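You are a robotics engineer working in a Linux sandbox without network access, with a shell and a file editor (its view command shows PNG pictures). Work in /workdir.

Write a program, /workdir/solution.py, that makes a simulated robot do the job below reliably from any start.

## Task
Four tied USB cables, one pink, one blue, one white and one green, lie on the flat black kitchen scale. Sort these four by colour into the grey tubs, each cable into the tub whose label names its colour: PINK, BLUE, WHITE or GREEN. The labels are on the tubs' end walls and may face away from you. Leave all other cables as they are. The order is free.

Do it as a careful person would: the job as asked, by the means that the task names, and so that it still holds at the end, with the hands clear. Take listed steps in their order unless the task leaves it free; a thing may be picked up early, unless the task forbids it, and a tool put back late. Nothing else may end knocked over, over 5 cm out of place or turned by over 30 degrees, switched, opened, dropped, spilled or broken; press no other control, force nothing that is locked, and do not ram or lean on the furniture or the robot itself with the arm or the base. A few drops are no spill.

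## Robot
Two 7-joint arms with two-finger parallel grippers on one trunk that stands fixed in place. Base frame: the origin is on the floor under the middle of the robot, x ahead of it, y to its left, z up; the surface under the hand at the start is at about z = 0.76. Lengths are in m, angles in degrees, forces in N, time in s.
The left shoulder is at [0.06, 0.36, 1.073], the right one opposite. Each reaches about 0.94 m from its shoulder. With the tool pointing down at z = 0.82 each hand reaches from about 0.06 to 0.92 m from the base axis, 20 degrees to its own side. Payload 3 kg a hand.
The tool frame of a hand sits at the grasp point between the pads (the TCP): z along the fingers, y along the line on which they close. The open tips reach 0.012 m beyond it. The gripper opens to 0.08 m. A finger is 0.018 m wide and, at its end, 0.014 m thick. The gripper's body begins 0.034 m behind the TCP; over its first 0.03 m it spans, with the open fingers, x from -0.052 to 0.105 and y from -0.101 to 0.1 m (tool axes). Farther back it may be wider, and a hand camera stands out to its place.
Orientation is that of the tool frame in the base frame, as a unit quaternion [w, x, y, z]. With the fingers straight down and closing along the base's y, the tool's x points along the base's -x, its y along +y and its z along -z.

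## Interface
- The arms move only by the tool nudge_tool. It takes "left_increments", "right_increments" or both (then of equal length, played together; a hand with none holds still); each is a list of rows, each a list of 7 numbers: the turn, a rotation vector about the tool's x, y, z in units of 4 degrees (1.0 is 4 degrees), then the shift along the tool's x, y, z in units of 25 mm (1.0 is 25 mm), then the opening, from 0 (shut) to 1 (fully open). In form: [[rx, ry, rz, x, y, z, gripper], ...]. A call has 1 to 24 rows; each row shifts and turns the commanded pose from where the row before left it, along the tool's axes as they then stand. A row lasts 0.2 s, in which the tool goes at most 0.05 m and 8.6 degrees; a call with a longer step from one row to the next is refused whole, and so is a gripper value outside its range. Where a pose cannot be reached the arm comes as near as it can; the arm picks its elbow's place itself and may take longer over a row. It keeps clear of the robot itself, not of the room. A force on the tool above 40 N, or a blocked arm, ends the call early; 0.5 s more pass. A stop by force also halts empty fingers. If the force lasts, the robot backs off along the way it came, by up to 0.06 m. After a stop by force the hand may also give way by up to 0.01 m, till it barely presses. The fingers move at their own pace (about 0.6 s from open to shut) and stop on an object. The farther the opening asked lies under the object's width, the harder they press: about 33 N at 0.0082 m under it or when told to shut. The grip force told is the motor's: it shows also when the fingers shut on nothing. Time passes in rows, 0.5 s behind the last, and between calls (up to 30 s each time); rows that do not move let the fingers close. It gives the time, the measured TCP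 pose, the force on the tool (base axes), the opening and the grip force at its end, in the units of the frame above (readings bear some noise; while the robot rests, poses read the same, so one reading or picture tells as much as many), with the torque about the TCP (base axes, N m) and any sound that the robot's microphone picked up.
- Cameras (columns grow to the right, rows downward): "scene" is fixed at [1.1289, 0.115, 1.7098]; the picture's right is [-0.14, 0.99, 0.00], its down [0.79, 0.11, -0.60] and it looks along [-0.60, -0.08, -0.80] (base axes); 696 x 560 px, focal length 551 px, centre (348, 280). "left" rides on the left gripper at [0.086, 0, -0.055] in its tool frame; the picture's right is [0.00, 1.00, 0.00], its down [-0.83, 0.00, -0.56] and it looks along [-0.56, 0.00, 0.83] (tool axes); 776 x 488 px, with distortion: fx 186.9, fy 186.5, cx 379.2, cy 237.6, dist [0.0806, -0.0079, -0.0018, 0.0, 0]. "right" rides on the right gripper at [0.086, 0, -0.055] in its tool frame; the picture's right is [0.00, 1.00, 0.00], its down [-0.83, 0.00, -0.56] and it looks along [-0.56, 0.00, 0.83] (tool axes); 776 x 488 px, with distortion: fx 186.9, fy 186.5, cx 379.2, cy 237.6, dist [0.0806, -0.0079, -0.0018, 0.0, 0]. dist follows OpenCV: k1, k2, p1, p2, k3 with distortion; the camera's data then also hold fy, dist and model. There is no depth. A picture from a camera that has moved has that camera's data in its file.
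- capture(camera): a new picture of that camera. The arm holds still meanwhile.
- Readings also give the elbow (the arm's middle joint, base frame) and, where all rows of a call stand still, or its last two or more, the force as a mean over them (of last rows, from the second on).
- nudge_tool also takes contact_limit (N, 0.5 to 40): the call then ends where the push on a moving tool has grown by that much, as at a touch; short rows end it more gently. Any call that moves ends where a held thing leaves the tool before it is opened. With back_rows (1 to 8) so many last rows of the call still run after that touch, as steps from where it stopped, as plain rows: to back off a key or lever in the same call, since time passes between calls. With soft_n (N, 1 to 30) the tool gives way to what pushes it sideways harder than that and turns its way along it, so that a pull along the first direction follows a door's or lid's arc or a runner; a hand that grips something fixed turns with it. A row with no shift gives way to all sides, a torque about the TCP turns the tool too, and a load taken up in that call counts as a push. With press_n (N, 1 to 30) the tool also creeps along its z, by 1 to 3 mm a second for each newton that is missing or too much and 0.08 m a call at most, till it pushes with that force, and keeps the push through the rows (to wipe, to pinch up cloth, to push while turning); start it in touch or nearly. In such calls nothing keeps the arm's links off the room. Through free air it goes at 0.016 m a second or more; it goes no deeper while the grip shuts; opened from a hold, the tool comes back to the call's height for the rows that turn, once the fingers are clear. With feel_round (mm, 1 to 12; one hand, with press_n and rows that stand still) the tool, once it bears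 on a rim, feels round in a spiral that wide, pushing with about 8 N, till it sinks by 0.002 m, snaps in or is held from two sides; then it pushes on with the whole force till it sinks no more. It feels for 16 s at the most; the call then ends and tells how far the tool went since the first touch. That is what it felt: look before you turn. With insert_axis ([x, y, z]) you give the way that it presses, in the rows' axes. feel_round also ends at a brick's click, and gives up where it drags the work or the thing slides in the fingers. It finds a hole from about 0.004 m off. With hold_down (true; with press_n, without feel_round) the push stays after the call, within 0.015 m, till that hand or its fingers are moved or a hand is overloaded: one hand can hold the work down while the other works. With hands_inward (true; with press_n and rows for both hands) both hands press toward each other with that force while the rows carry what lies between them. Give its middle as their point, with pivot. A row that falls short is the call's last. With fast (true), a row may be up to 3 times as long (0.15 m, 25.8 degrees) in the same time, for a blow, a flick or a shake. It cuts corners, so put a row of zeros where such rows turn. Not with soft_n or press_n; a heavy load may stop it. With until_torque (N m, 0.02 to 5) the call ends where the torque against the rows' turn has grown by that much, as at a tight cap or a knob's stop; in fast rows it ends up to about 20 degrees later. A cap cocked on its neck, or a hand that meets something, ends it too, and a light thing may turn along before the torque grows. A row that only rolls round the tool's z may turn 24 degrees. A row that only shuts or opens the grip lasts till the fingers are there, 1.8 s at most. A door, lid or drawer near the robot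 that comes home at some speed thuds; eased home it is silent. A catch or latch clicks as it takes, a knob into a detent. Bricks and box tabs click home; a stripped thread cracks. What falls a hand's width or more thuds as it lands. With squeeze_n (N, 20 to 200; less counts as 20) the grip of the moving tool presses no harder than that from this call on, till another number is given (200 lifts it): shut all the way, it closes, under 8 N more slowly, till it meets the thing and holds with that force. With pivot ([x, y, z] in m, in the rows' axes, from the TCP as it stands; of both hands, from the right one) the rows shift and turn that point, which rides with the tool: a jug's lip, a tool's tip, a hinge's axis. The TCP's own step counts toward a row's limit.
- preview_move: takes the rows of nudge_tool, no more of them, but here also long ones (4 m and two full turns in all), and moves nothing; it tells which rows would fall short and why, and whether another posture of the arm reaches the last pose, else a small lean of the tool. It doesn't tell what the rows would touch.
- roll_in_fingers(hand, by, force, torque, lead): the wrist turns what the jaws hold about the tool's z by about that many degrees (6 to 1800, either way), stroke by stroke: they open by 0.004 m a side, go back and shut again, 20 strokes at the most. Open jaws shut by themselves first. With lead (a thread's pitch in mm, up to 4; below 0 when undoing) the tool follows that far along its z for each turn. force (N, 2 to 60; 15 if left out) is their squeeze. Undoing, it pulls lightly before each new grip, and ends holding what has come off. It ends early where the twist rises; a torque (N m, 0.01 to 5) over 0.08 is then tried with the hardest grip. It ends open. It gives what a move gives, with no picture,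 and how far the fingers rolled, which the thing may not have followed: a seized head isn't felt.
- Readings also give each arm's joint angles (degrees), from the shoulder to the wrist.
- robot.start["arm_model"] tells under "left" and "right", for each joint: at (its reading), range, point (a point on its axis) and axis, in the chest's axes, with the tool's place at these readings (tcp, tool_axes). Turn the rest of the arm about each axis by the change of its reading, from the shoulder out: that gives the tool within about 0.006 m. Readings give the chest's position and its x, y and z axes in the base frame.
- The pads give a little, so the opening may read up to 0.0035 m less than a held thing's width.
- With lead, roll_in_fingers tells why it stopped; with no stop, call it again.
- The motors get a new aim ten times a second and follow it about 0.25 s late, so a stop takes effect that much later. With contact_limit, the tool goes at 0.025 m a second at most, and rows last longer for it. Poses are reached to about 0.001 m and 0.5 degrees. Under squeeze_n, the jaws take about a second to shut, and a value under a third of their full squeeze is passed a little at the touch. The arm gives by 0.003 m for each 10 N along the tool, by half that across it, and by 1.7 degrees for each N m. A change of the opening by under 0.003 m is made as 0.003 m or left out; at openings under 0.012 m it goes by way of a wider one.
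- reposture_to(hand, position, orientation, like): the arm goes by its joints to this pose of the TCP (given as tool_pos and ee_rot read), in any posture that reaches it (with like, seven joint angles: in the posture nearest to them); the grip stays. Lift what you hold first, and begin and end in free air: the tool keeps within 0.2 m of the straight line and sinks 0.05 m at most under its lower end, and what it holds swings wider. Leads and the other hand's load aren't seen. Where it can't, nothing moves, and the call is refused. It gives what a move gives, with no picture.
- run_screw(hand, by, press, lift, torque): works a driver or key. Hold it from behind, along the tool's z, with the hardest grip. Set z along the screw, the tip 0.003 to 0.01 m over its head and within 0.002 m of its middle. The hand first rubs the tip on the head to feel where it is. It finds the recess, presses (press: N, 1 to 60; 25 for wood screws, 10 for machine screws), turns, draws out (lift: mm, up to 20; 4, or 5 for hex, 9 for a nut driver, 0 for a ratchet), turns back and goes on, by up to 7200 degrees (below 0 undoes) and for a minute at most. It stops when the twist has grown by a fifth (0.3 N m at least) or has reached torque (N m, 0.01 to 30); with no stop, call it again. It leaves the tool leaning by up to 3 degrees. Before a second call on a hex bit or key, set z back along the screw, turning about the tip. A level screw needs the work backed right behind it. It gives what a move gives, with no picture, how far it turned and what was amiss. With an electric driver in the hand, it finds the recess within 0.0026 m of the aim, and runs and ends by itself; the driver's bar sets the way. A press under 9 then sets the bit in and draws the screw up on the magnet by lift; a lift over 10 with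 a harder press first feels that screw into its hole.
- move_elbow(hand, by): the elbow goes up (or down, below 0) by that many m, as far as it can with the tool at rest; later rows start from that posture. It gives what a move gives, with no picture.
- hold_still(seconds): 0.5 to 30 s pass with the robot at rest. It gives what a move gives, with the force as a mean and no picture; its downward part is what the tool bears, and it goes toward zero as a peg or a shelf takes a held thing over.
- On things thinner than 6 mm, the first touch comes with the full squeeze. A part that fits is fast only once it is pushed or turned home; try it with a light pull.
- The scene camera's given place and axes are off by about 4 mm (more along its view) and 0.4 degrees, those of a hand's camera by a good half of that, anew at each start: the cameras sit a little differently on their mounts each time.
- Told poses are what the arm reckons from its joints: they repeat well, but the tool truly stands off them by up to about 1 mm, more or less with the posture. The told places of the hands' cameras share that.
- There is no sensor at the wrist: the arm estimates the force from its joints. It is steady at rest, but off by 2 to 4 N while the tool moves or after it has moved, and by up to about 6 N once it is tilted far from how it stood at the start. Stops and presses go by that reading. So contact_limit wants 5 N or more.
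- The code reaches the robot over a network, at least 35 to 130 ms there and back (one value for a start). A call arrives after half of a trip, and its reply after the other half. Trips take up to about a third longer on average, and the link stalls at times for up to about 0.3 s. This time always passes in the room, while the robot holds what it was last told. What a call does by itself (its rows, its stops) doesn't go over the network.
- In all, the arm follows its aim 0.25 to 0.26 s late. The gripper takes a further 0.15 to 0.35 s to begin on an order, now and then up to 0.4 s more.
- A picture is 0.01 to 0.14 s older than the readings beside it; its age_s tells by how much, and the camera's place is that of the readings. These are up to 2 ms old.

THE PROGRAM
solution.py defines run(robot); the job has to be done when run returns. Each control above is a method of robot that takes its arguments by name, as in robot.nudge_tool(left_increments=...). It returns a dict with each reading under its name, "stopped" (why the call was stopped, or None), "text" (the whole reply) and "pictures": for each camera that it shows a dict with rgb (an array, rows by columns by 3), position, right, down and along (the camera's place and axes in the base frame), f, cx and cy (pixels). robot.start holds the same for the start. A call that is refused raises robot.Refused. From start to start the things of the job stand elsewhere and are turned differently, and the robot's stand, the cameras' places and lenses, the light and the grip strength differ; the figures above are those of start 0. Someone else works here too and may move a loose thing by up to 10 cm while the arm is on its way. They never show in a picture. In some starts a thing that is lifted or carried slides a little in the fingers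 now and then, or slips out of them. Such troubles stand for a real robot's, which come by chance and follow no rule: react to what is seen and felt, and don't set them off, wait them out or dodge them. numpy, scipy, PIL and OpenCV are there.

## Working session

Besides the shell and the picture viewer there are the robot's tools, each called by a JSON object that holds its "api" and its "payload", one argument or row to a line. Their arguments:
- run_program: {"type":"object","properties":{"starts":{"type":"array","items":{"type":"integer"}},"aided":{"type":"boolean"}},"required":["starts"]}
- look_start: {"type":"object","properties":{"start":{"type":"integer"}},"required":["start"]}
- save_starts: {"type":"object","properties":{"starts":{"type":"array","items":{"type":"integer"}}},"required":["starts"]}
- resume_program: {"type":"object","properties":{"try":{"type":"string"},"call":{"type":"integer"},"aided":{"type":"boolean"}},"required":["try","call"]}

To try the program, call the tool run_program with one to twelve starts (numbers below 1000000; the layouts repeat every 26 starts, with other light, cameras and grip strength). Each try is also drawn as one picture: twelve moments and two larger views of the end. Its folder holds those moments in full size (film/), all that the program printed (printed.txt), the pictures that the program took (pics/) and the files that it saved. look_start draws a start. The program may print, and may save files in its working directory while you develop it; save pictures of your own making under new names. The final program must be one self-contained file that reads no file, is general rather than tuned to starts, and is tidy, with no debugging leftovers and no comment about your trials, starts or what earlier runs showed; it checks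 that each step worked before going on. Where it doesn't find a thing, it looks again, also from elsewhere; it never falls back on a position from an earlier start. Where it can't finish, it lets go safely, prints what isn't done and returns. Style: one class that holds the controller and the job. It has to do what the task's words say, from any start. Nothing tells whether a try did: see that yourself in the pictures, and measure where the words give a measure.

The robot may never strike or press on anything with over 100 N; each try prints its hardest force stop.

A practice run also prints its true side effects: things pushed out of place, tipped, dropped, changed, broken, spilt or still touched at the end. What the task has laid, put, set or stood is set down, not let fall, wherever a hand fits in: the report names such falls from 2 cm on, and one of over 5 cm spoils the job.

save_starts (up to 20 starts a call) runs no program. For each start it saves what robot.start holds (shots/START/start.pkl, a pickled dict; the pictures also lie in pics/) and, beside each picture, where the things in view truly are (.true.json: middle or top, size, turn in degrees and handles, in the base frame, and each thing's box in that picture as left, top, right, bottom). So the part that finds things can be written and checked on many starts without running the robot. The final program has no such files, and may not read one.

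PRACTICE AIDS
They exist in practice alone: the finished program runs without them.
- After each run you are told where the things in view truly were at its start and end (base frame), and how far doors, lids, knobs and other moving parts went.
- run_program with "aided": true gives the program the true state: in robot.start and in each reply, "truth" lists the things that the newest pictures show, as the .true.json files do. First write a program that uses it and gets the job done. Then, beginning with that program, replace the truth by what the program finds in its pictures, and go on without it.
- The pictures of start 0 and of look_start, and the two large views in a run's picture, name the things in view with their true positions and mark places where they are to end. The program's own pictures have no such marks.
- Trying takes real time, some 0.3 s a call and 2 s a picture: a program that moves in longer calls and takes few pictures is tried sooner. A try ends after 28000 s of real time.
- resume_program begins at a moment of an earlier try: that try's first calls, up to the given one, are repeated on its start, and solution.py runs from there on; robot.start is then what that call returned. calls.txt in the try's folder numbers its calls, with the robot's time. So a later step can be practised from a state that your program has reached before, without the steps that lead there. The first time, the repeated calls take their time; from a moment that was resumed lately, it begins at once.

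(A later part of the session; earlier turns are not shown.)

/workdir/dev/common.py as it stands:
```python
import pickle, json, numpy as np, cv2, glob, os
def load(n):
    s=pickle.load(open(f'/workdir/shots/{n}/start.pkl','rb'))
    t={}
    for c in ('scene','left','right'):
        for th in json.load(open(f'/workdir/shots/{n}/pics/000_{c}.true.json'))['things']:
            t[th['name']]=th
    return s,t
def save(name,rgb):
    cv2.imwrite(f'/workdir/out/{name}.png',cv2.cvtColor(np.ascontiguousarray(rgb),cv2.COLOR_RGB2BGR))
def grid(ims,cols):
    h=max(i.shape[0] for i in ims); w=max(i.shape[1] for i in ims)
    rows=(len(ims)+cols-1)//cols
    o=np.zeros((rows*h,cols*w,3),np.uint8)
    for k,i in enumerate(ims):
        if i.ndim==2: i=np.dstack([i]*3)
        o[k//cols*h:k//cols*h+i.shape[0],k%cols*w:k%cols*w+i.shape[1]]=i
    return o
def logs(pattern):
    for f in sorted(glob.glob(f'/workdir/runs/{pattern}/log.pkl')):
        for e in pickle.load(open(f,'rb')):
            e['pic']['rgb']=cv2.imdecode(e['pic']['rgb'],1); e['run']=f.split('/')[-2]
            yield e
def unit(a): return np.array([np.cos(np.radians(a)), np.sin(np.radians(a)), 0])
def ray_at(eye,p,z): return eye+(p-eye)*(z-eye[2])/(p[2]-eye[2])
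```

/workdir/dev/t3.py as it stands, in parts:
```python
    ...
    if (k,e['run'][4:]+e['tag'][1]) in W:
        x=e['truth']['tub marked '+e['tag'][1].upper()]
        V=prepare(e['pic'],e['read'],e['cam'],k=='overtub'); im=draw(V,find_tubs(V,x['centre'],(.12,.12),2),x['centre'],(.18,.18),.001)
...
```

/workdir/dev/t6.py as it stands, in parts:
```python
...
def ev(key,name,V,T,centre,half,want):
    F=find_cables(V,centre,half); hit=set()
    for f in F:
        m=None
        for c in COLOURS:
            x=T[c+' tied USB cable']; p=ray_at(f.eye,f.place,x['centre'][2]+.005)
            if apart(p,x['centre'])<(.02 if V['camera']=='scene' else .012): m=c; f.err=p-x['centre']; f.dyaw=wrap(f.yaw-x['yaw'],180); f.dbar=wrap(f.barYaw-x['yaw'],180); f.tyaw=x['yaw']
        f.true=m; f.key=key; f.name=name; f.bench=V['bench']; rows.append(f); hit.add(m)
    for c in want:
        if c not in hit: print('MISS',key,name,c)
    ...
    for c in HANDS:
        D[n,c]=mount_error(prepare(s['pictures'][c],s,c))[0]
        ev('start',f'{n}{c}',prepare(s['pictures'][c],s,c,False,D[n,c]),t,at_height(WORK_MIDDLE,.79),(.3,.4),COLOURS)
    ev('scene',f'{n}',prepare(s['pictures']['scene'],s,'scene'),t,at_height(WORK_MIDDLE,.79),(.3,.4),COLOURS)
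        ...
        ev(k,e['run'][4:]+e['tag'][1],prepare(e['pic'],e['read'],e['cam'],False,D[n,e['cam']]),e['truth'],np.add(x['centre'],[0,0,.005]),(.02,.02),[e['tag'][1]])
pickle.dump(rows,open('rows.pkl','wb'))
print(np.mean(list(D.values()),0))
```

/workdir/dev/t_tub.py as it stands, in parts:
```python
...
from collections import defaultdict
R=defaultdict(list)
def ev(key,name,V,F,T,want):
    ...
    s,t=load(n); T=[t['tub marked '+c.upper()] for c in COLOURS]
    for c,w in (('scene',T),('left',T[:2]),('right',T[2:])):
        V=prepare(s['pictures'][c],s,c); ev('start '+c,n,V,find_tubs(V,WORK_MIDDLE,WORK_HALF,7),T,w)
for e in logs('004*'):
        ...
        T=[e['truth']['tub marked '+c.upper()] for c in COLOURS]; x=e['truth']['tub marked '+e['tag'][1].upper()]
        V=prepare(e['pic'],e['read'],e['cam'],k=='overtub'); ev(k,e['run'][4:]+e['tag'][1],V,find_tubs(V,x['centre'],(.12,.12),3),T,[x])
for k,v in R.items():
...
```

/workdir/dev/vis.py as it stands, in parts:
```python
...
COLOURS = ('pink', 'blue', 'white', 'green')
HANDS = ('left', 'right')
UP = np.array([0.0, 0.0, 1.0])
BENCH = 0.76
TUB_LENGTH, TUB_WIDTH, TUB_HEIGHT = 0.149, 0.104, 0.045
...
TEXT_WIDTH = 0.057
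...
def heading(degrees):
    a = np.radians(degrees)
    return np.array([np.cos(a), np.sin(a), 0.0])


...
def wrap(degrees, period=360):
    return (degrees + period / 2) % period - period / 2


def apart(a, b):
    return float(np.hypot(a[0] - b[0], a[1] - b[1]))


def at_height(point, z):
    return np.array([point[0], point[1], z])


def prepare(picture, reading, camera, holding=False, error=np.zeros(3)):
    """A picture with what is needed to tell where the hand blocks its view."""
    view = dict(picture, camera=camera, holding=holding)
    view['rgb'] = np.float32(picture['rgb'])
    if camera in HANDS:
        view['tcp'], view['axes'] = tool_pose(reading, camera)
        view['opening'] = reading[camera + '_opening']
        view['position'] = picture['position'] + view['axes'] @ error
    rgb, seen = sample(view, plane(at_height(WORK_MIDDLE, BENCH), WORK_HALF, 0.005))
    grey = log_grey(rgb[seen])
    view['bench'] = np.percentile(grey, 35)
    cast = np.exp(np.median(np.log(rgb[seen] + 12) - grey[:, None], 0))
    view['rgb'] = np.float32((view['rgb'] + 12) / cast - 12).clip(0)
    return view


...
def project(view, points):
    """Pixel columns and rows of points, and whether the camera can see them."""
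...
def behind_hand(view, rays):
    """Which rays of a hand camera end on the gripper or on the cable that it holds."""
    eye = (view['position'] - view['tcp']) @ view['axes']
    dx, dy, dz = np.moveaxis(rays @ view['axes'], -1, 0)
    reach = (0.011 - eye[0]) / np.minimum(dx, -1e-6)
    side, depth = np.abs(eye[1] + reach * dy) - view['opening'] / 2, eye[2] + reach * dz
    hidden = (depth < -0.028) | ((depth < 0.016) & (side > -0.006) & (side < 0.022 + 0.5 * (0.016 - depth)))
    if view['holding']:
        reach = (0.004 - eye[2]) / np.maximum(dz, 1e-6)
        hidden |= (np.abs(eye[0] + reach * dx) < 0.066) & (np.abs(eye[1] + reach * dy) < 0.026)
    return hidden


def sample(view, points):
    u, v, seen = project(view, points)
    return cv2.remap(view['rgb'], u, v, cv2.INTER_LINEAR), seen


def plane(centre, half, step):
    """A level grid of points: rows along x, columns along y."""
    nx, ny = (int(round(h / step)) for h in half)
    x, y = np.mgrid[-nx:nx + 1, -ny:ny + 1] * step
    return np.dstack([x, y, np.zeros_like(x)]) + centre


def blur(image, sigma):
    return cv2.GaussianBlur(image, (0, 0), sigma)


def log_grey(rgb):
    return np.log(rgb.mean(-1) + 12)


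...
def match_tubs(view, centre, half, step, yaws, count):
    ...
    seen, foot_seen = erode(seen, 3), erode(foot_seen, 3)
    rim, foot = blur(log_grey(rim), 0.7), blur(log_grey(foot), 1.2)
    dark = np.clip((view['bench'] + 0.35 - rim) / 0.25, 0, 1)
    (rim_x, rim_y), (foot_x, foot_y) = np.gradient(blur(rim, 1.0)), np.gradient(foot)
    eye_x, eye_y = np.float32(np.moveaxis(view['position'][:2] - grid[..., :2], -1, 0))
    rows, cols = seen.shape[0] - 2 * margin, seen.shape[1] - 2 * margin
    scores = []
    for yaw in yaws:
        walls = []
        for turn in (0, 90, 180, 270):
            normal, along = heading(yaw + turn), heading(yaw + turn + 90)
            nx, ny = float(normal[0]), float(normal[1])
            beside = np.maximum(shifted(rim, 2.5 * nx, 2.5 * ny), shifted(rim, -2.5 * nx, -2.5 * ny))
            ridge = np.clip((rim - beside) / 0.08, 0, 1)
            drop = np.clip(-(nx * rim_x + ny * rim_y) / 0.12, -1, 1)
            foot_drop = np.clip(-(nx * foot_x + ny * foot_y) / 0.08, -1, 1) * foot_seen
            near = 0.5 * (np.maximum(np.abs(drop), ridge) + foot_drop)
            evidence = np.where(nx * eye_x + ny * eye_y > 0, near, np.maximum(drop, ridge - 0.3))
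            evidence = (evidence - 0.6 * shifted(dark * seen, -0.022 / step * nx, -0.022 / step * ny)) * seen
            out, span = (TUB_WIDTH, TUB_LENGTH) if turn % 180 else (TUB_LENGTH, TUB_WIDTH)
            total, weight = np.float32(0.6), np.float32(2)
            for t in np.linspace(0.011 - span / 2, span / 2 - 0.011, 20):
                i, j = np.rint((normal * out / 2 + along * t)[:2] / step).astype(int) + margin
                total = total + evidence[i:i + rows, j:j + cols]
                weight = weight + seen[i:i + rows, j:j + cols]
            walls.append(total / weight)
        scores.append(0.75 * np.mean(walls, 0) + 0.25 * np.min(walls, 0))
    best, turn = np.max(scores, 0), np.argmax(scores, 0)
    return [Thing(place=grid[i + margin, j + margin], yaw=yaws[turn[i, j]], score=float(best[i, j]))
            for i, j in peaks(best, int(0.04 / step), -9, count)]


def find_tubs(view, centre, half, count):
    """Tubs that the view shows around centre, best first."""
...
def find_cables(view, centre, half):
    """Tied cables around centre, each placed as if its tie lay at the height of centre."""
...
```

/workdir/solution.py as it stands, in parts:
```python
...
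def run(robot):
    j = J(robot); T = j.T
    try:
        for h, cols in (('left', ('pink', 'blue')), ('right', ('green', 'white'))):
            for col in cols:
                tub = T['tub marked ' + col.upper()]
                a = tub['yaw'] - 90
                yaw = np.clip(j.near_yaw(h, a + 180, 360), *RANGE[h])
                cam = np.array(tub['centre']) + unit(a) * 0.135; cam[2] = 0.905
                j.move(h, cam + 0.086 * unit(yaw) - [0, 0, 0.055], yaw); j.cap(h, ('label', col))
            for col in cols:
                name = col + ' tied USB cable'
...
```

```bash
cd /workdir/dev; cat >> vis.py <<'E'


# Bold sans-serif capitals: advance, then the middle lines of the strokes, on a cap height of 69.
LETTERS = {
    'B': (72, [14, 63, 14, 5, 44, 5, 57, 10, 60, 20, 56, 31, 42, 36, 14, 36],
          [14, 63, 43, 63, 54, 59, 56, 50, 52, 40, 42, 36]),
    'E': (67, [56, 63, 14, 63, 14, 6, 58, 6], [14, 35, 53, 35]),
    'G': (78, [65, 53, 55, 62, 40, 64, 22, 58, 12, 44, 12, 28, 19, 12, 39, 5, 54, 8, 64, 14, 64, 31, 46, 31]),
    'H': (72, [14, 0, 14, 69], [58, 0, 58, 69], [14, 35, 58, 35]),
    'I': (28, [14, 0, 14, 69]),
    'K': (72, [14, 0, 14, 69], [61, 69, 16, 24], [35, 38, 63, 0]),
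    'L': (61, [14, 69, 14, 6, 53, 6]),
    'N': (72, [13, 0, 13, 69], [15, 66, 57, 3], [59, 0, 59, 69]),
    'P': (67, [14, 0, 14, 63, 42, 63, 52, 59, 56, 47, 52, 35, 41, 30, 14, 30]),
    'R': (72, [14, 0, 14, 63, 44, 63, 55, 59, 59, 48, 55, 36, 43, 32, 14, 32], [42, 30, 62, 0]),
    'T': (61, [6, 63, 55, 63], [30, 63, 30, 0]),
    'U': (72, [13, 69, 13, 26, 19, 10, 36, 5, 52, 10, 59, 26, 59, 69]),
    'W': (94, [8, 69, 26, 0, 47, 69, 68, 0, 87, 69]),
}


def word_ink(word):
    """The word in ink on a blank strip, cut to its letters."""
    ink, left = np.zeros((70, 400), np.uint8), 10
    for letter in word.upper():
        advance, *strokes = LETTERS[letter]
        lines = [np.int32(np.reshape(stroke, (-1, 2)) * [1, -1] + [left, 69]) for stroke in strokes]
        cv2.polylines(ink, lines, False, 1, 12)
        left += advance
    used = np.flatnonzero(ink.any(0))
    return np.float32(ink[:, used[0]:used[-1] + 1])


def read_wall(view, tub, end, others=()):
    """How well each colour's name fits what is written on the end wall that faces tub.yaw + end."""
    normal, along, step = heading(tub.yaw + end), heading(tub.yaw + end + 90), 0.001
    middle = at_height(tub.place, BENCH + TUB_HEIGHT / 2) + normal * TUB_LENGTH / 2
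    if (view['position'] - middle) @ normal < 0.012:
        return None
    down, across = np.mgrid[-21:22, -42:43] * step
    points = middle + across[..., None] * along - down[..., None] * UP
    u, v, seen = project(view, points)
    if not seen[12:-12, 12:-12].all():
        return None
    span_x, span_y = (1 / np.hypot(np.gradient(u, axis=a), np.gradient(v, axis=a))[21, 42] for a in (1, 0))
    grey = log_grey(sample(view, points)[0])
    ink = cv2.morphologyEx(grey, cv2.MORPH_BLACKHAT, np.ones((1, 13), np.uint8))

    def detail(image):
        return image - cv2.GaussianBlur(image, (0, 0), 4.0, sigmaY=0.01)

    seen_ink = detail(blur(grey, 0.6))
    fits = {}
    for colour in COLOURS:
        word, best = word_ink(colour), 0
        for width, stretch, slant in itertools.product((-2, 0, 2), (0.85, 1, 1.2), (-0.15, 0, 0.15)):
            scale = (TEXT_WIDTH / step + width) / word.shape[1]
            shape = (int(70 * scale * stretch) + 5, 69)
            warp = np.float32([[scale, slant * scale, 0], [0, scale * stretch, 0]])
            warp[:, 2] = (np.array(shape[::-1]) - 1) / 2 - warp[:, :2] @ (np.array(word.shape[::-1]) / 2)
            model = cv2.warpAffine(blur(word, 0.5 / scale), warp, shape[::-1])
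            model = detail(cv2.GaussianBlur(-model, (0, 0), np.hypot(0.5, 0.55 * span_x), sigmaY=np.hypot(0.5, 0.55 * span_y)))
            best = max(best, cv2.matchTemplate(seen_ink, model, cv2.TM_CCOEFF_NORMED).max())
        fits[colour] = float(best)
    return fits, span_x, span_y, seen_ink[12:-12,12:-12].std()
E
cat > t8.py <<'E'
from common import *; from vis import *; import time,sys
D=pickle.load(open('D.pkl','rb')); rows=[]
def ev(name,V,T):
    for c in COLOURS:
        x=T['tub marked '+c.upper()]
        if V['camera']!='scene' and apart(x['centre'],V['position'])>.45: continue
        tub=Thing(place=np.array(x['centre']),yaw=x['yaw']-90)
        if V['camera']=='scene':
            f=find_tubs(V,x['centre'],(.021,.021),1)[0]; tub=Thing(place=f.place,yaw=tub.yaw+wrap(f.yaw-tub.yaw,180))
        for end in (0,180):
            r=read_wall(V,tub,end)
            if r:
                o=sorted(r[0],key=r[0].get)[::-1]; rows.append((name,V['camera'],c,end,o[0],r[0][o[0]],r[0][o[0]]-r[0][o[1]],*r[1:]))
for n in range(26):
    s,t=load(n)
    for c in ('scene',)+HANDS: ev(f's{n}',prepare(s['pictures'][c],s,c,False,D.get((n,c),0*UP)),t)
for e in logs('004*'):
    n=int(e['run'].split('start')[1])
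    if e['tag'][0] in('label','hover','end') and e['cam']!='scene': ev(e['tag'][0]+e['tag'][1]+str(n),prepare(e['pic'],e['read'],e['cam'],False,D[n,e['cam']]),e['truth'])
pickle.dump(rows,open('lab.pkl','wb'))
im=np.full((700,1500,3),255,np.uint8)
for r in rows:
    col=(150,150,150) if r[3] else ((0,160,0) if r[2]==r[4] else (255,0,0))
    cv2.circle(im,(int(r[5]*700),int(690-r[6]*1000)),3 if r[1]!='scene' else 5,col,1)
    cv2.circle(im,(int(750+r[5]*700),int(690-min(r[8],13)*50)),3 if r[1]!='scene' else 5,col,1)
for k in range(11): cv2.putText(im,str(k/10),(k*70,699),0,.4,(0,0,0));cv2.putText(im,str(k/10),(750+k*70,699),0,.4,(0,0,0)); cv2.putText(im,str(k/10),(0,690-k*100),0,.4,(0,0,0));cv2.putText(im,str(k),(750,690-k*50),0,.4,(0,0,0))
save('z',im)
f=lambda r:[round(float(x),2) if not isinstance(x,str) else x for x in r]
print('close',sorted([f(r) for r in rows if r[0].startswith('label'+r[2]) and r[3]==0],key=lambda r:r[5])[:5])
print('wrong',sorted([f(r) for r in rows if r[3] or r[2]!=r[4]],key=lambda r:-r[5])[:8])
E
time python3 t8.py
```

```text
close [['labelgreen2', 'right', 'green', 0.0, 'green', 0.8, 0.41, 0.58, 1.31, 0.12], ['labelgreen1', 'right', 'green', 0.0, 'green', 0.82, 0.47, 0.71, 1.6, 0.21], ['labelwhite5', 'right', 'white', 0.0, 'white', 0.85, 0.38, 0.72, 1.6, 0.21], ['labelgreen7', 'right', 'green', 0.0, 'green', 0.85, 0.49, 0.71, 1.61, 0.24], ['labelwhite14', 'right', 'white', 0.0, 'white', 0.86, 0.38, 0.71, 1.56, 0.26]]
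wrong [['s24', 'right', 'green', 180.0, 'blue', 0.56, 0.15, 1.53, 8.64, 0.01], ['s5', 'right', 'white', 0.0, 'green', 0.53, 0.07, 1.3, 7.11, 0.05], ['s14', 'left', 'blue', 180.0, 'blue', 0.5, 0.09, 1.81, 7.51, 0.01], ['s15', 'scene', 'white', 180.0, 'white', 0.49, 0.12, 1.53, 3.18, 0.01], ['s6', 'right', 'green', 180.0, 'blue', 0.48, 0.06, 2.28, 5.15, 0.0], ['s3', 'scene', 'green', 180.0, 'blue', 0.46, 0.09, 1.64, 2.75, 0.01], ['s15', 'scene', 'blue', 180.0, 'green', 0.46, 0.11, 1.96, 2.92, 0.01], ['s21', 'scene', 'pink', 180.0, 'blue', 0.46, 0.09, 1.45, 3.95, 0.01]]
real	0m33.981s
user	0m32.976s
sys	0m0.904s
```

View /workdir/out/z.png

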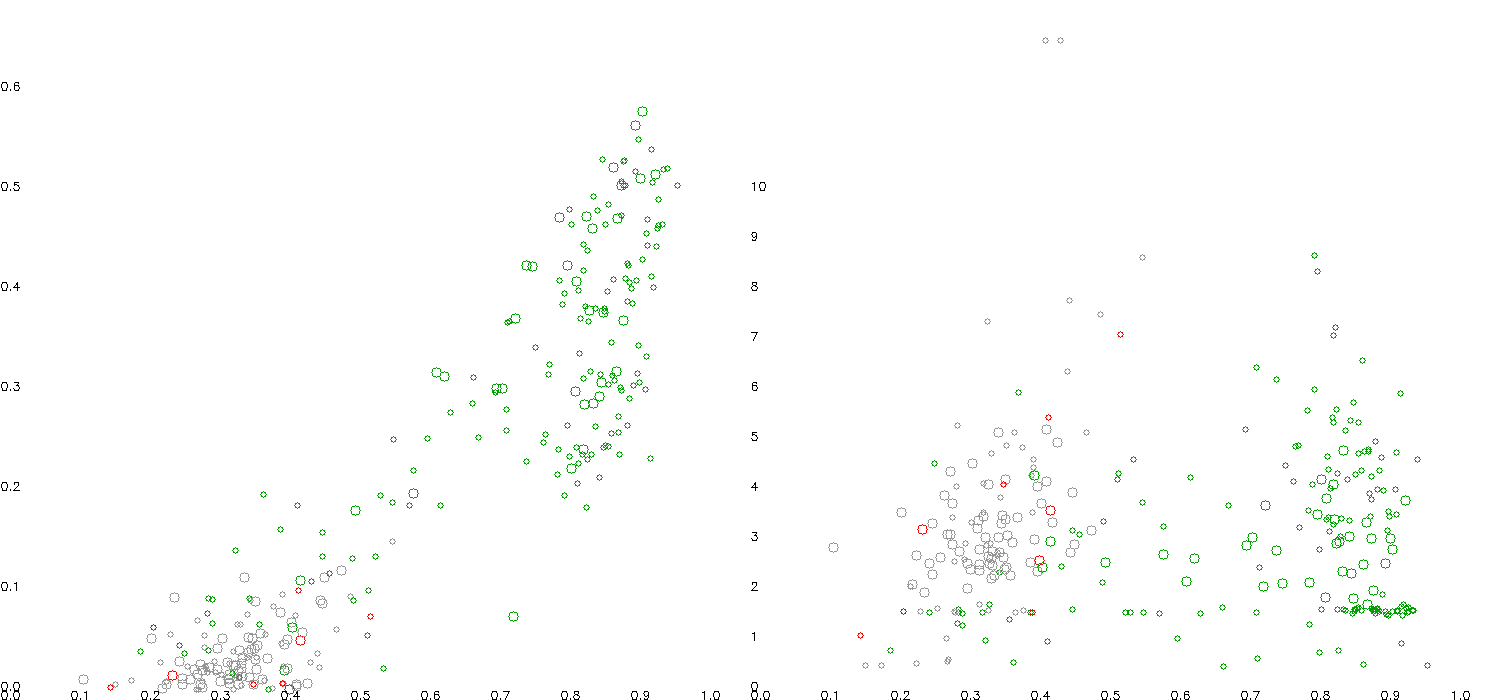

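```bash
cd /workdir/dev; cat > t9.py <<'E'
from common import *; from vis import *
np.set_printoptions(precision=2,suppress=True,linewidth=200)
rows=pickle.load(open('rows.pkl','rb')); D=pickle.load(open('D.pkl','rb'))
TT={'pink': (0.2, 0.06), 'blue': (-0.04, 0.15), 'white': (0.01, -0.025), 'green': (-0.23, -0.08)}
for r in rows:
    r.colour=min(TT,key=lambda c:np.hypot(*np.subtract(r.tint,TT[c]))); r.td=np.hypot(*np.subtract(r.tint,TT[r.colour])); r.lv=r.level-r.bench
for k in ('start','scene','hover','near','placed'):
    G=[r for r in rows if r.key==k and r.true]; print(k,'lv',np.percentile([r.lv for r in G],[0,5,50]),'td',np.percentile([r.td for r in G],[50,95,100]))
ok=lambda r: r.blob>.14 and r.thick<.0085 and r.long>.009 and r.score>.7 and r.td<.08 and r.lv>.35
print('rejected',[(r.key,r.name,r.true,np.array([r.blob,r.thick*1e3,r.long*1e3,r.score,r.td,r.lv])) for r in rows if r.true and not ok(r)])
B=[r for r in rows if not r.true and ok(r)]; print(len(B))
for r in B[::max(1,len(B)//25)]: print(r.key,r.name,r.colour,r.place[:2],np.array([r.blob,r.peak,r.thick*1e3,r.long*1e3,r.score,r.td,r.lv]))
bad=[(r.key,r.name) for r in rows if r.key=='near' and r.true and abs(r.dbar)>6]; print(bad)
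ims=[]
for e in logs('004*'):
    if (e['tag'][0],e['run'][4:]+e['tag'][1]) in bad:
        x=e['truth'][e['tag'][1]+' tied USB cable']; V=prepare(e['pic'],e['read'],e['cam'],False,D[int(e['run'][9:]),e['cam']])
        im,seen=sample(V,plane(np.add(x['centre'],[0,0,.005]),(.08,.08),.0004)); ims.append(np.uint8(im.clip(0,255)*(.6+.4*seen[...,None])))
save('z',grid(ims,4))
E
python3 t9.py
```

```text
start lv [0.67 0.77 1.01] td [0.01 0.03 0.11]
scene lv [0.53 0.67 0.89] td [0.01 0.03 0.11]
hover lv [0.52 0.57 0.87] td [0.01 0.02 0.06]
near lv [0.31 0.57 0.82] td [0.01 0.02 0.03]
placed lv [0.5  0.61 0.77] td [0.01 0.02 0.02]
rejected [('start', '18left', 'pink', array([ 0.29,  4.77, 20.05,  1.49,  0.11,  0.98])), ('scene', '18', 'pink', array([ 0.31,  5.12, 24.02,  1.55,  0.11,  1.13])), ('start', '21right', 'pink', array([0.34, 2.59, 3.96, 0.61, 0.05, 1.33])), ('near', 'start3green', 'green', array([ 0.09,  7.85, 23.29,  1.29,  0.01,  0.31])), ('near', 'start8green', 'green', array([ 0.09,  7.1 , 15.  ,  1.37,  0.02,  0.42]))]
36
start 0left white [0.97 0.25] [ 0.29  0.06  5.35 19.92  0.82  0.03  1.11]
start 0left white [0.88 0.28] [ 0.16  0.07  8.23 15.72  0.96  0.02  0.88]
start 1left white [0.94 0.24] [ 0.15  0.08  8.45 10.85  0.95  0.03  0.86]
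scene 1 pink [ 0.56 -0.02] [ 0.21  0.58  3.73 19.95  1.11  0.08  1.04]
scene 2 blue [ 0.93 -0.05] [ 0.17  0.25  3.09 16.56  1.31  0.02  0.74]
scene 8 green [0.96 0.29] [ 0.49 -0.07  3.02 11.25  1.34  0.08  0.7 ]
start 11left green [0.94 0.24] [ 0.14 -0.01  5.34 24.41  0.89  0.08  0.97]
start 11right green [0.88 0.23] [ 0.17  0.11  3.98 18.01  0.85  0.08  0.9 ]
scene 11 white [0.91 0.39] [ 0.34  0.74  5.25 15.66  0.89  0.03  0.71]
start 12left white [0.95 0.23] [ 0.2   0.15  7.99 21.29  0.86  0.07  0.98]
scene 12 white [0.95 0.15] [ 0.49  0.81  7.13 23.93  1.23  0.05  0.79]
scene 12 white [0.87 0.34] [ 0.41  0.92  6.45 16.95  0.85  0.06  0.55]
scene 13 pink [0.6  0.03] [ 0.15  0.56  2.11 23.44  1.16  0.03  0.83]
start 15left white [0.95 0.29] [ 0.23  0.23  7.11 23.02  0.98  0.07  1.05]
start 15left white [0.93 0.26] [0.22 0.04 2.12 9.28 0.94 0.01 1.15]
start 15right white [ 0.93 -0.08] [0.17 0.33 6.57 9.11 1.16 0.   1.03]
scene 15 blue [ 0.87 -0.05] [ 0.24  0.38  2.18 10.67  1.5   0.01  0.73]
scene 15 white [0.93 0.23] [ 0.19  0.13  4.52 22.35  1.38  0.01  0.88]
scene 16 white [0.88 0.38] [ 0.4   0.9   6.67 17.49  0.95  0.05  0.53]
start 18left white [0.94 0.23] [ 0.19  0.16  6.5  20.18  0.96  0.07  0.99]
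start 18right white [0.94 0.34] [ 0.38  0.76  7.48 24.63  1.04  0.02  0.81]
start 18right white [0.95 0.15] [ 0.37  0.7   6.57 29.    1.1   0.08  0.88]
scene 18 white [0.92 0.33] [ 0.34  0.95  5.37 34.13  1.12  0.03  0.45]
scene 18 white [0.92 0.17] [ 0.24  0.19  6.14 11.73  1.23  0.04  0.89]
scene 18 white [ 0.92 -0.14] [ 0.15  0.35  2.78 10.19  1.46  0.01  1.1 ]
scene 19 blue [0.93 0.01] [ 0.3   0.53  3.33 13.3   1.32  0.02  0.81]
scene 20 white [0.92 0.34] [ 0.4   0.87  6.36 15.95  0.83  0.05  0.57]
start 21right blue [0.97 0.27] [ 0.17  0.21  4.37 18.18  1.11  0.07  0.88]
start 21right white [ 0.93 -0.02] [ 0.14  0.28  5.68 10.18  1.32  0.01  1.04]
scene 21 blue [0.96 0.34] [ 0.43  0.24  3.84 22.69  1.3   0.08  1.08]
scene 21 white [0.93 0.31] [ 0.33  0.25  4.71 15.75  1.45  0.07  1.23]
scene 21 white [0.94 0.01] [ 0.28  0.61  4.72 11.62  1.19  0.    1.1 ]
start 22right white [0.94 0.22] [ 0.15  0.07  8.49 27.83  1.17  0.01  0.8 ]
start 23left white [0.92 0.25] [ 0.25  0.1   3.99 19.68  0.87  0.04  1.11]
scene 23 white [ 0.94 -0.08] [ 0.15  0.36  4.12 15.19  1.44  0.    0.97]
start 25left white [0.92 0.26] [ 0.25  0.07  4.6  12.74  1.01  0.06  1.13]
[('near', 'start3green'), ('near', 'start8green')]
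```

View /workdir/out/z.png

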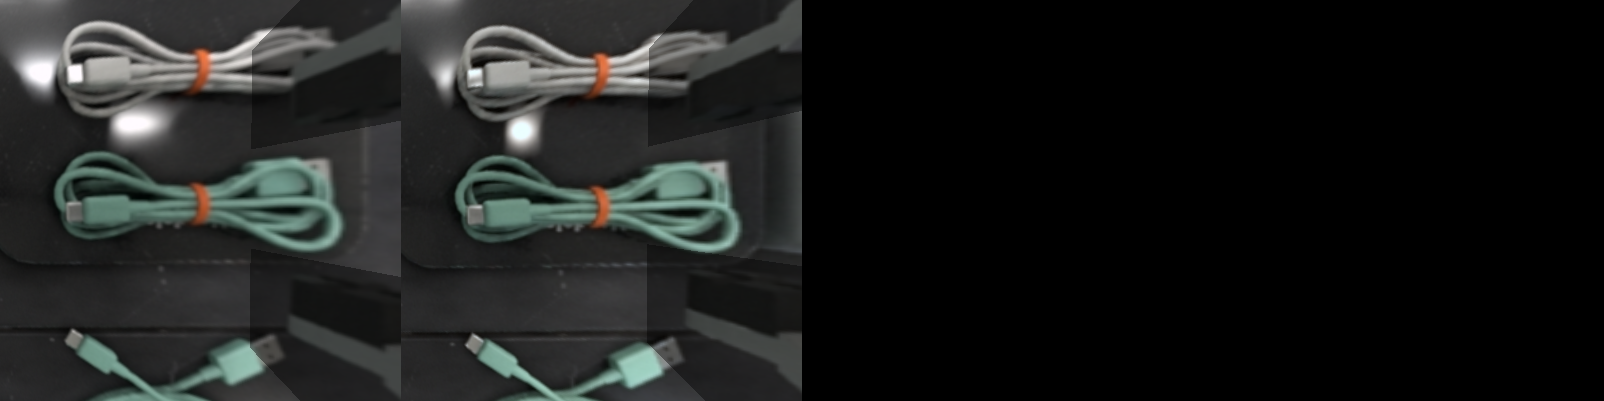

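```bash
cd /workdir/dev; python3 - <<'E'
s=open('vis.py').read()
s=s.replace('''    hidden = (depth < -0.028) | ((depth < 0.016) & (side > -0.006) & (side < 0.022 + 0.5 * (0.016 - depth)))
''','''    finger = (depth < 0.013) & (side > -0.003 - 0.1 * view['opening']) & (side < np.interp(depth, (-0.02, -0.003), (0.029, 0.017)))
    hidden = (reach < 1) & (finger | (depth < -0.028))
''')
s=s.replace("hidden |= (np.abs(eye[0] + reach * dx) < 0.066) & (np.abs(eye[1] + reach * dy) < 0.026)","hidden |= (reach < 1) & (np.abs(eye[0] + reach * dx) < 0.064) & (np.abs(eye[1] + reach * dy) < 0.023)")
s=s.replace('''        walls = []
        for turn''','''        walls, shown = [], 0
        for turn''')
s=s.replace("total, weight = np.float32(0.6), np.float32(2)","total, weight = np.float32(1.2), np.float32(2)")
s=s.replace('''            walls.append(total / weight)
        scores.append(0.75 * np.mean(walls, 0) + 0.25 * np.min(walls, 0))''','''            walls.append(total / weight)
            shown = shown + np.minimum((weight - 2) / 8, 1)
        scores.append(0.75 * np.mean(walls, 0) + 0.25 * np.min(walls, 0) - 0.25 * np.maximum(3 - shown, 0))''')
open('vis.py','w').write(s)
s=open('t_tub.py').read()
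s=s.replace("R=defaultdict(list)","R=defaultdict(list); D=pickle.load(open('D.pkl','rb'))").replace("(('scene',T),('left'","(('left'").replace("prepare(s['pictures'][c],s,c)","prepare(s['pictures'][c],s,c,False,D[n,c])").replace("k=='overtub')","k=='overtub',D[int(e['run'][9:]),e['cam']])").replace("(.12,.12)","(.108,.108)").replace("'placed')","'placed','hover')")
s=s.replace("V=prepare(e","if k=='hover': continue\n        V=prepare(e")
open('t_tub.py','w').write(s)
E
cat > t10.py <<'E'
from common import *; from vis import *
np.set_printoptions(precision=1,suppress=True,linewidth=200)
D=pickle.load(open('D.pkl','rb'))
def tri(a,b):
    d=[(x.place-x.eye)/np.linalg.norm(x.place-x.eye) for x in (a,b)]
    t=np.linalg.lstsq(np.array([d[0],-d[1]]).T,b.eye-a.eye,rcond=None)[0]; p,q=a.eye+t[0]*d[0],b.eye+t[1]*d[1]
    return (p+q)/2,np.linalg.norm(p-q)
R={}
for e in logs('004*'):
    k=e['tag'][0]
    if k in('hover','near'):
        x=e['truth'][e['tag'][1]+' tied USB cable']; V=prepare(e['pic'],e['read'],e['cam'],False,D[int(e['run'][9:]),e['cam']])
        f=max(find_cables(V,np.add(x['centre'],[0,0,.005]),(.02,.02)),key=lambda f:f.blob)
        if k=='hover': h=f
        else:
            p,g=tri(h,f); d=p-x['centre']; R.setdefault(e['tag'][1],[]).append([d@heading(x['yaw'])*1e3,d@heading(x['yaw']+90)*1e3,(p[2]-.778)*1e3,g*1e3])
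for c,v in R.items(): print(c,'along,across,height,gap',np.mean(v,0),np.std(v,0),np.array(v)[:,2])
E
python3 t10.py; time python3 t_tub.py
```

```text
pink along,across,height,gap [ 1.6  3.9 12.6  0.9] [0.6 0.8 0.9 0.6] [13.1 13.1 13.  11.3 11.1 12.5 13.1 13.8]
blue along,across,height,gap [ 0.8  3.6 11.6  0.6] [0.4 0.6 1.1 0.4] [11.  11.8 12.6  9.9 10.5 11.5 11.8 13.4]
green along,across,height,gap [ 0.3  2.1 11.9  0.4] [1.  1.1 0.8 0.4] [12.2 12.4 11.  11.7 13.6 12.2 11.6 10.9]
white along,across,height,gap [ 1.   2.2 11.7  0.5] [0.8 1.1 1.4 0.4] [11.1 10.1 10.8 10.9 11.9 11.8 11.9 14.9]
start left lowest [(9, 0.81), (6, 0.82), (24, 0.82), (7, 0.82)] med 0.91 
    bad [(0.56, 14), (0.59, 19), (0.6, 4)] err med/max 1.6 4.3 yaw max 2.0
start right lowest [(20, 0.82), (8, 0.83), (9, 0.86), (3, 0.86)] med 0.91 
    bad [(0.63, 8), (0.63, 17), (0.68, 22)] err med/max 2.1 5.7 yaw max 2.0
label lowest [('start14blue', -1), ('start8pink', 0.47), ('start4pink', 0.54), ('start3blue', 0.57)] med 0.80 
    bad [(0.43, 'start5green'), (0.44, 'start5pink'), (0.47, 'start2green')] err med/max 1.5 4.7 yaw max 1.0
overtub lowest [('start7green', 0.67), ('start2green', 0.7), ('start5green', 0.74), ('start7blue', 0.74)] med 0.78 
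    bad [(0.49, 'start3green'), (0.52, 'start5white'), (0.55, 'start14blue')] err med/max 1.5 3.4 yaw max 2.0
placed lowest [('start2green', -1), ('start5green', 0.57), ('start7blue', 0.57), ('start4green', 0.62)] med 0.85 
    bad [(0.58, 'start3blue'), (0.58, 'start3pink'), (0.6, 'start5blue')] err med/max 1.5 20.4 yaw max 1.0
real	1m30.749s
user	1m36.757s
sys	0m6.017s
```

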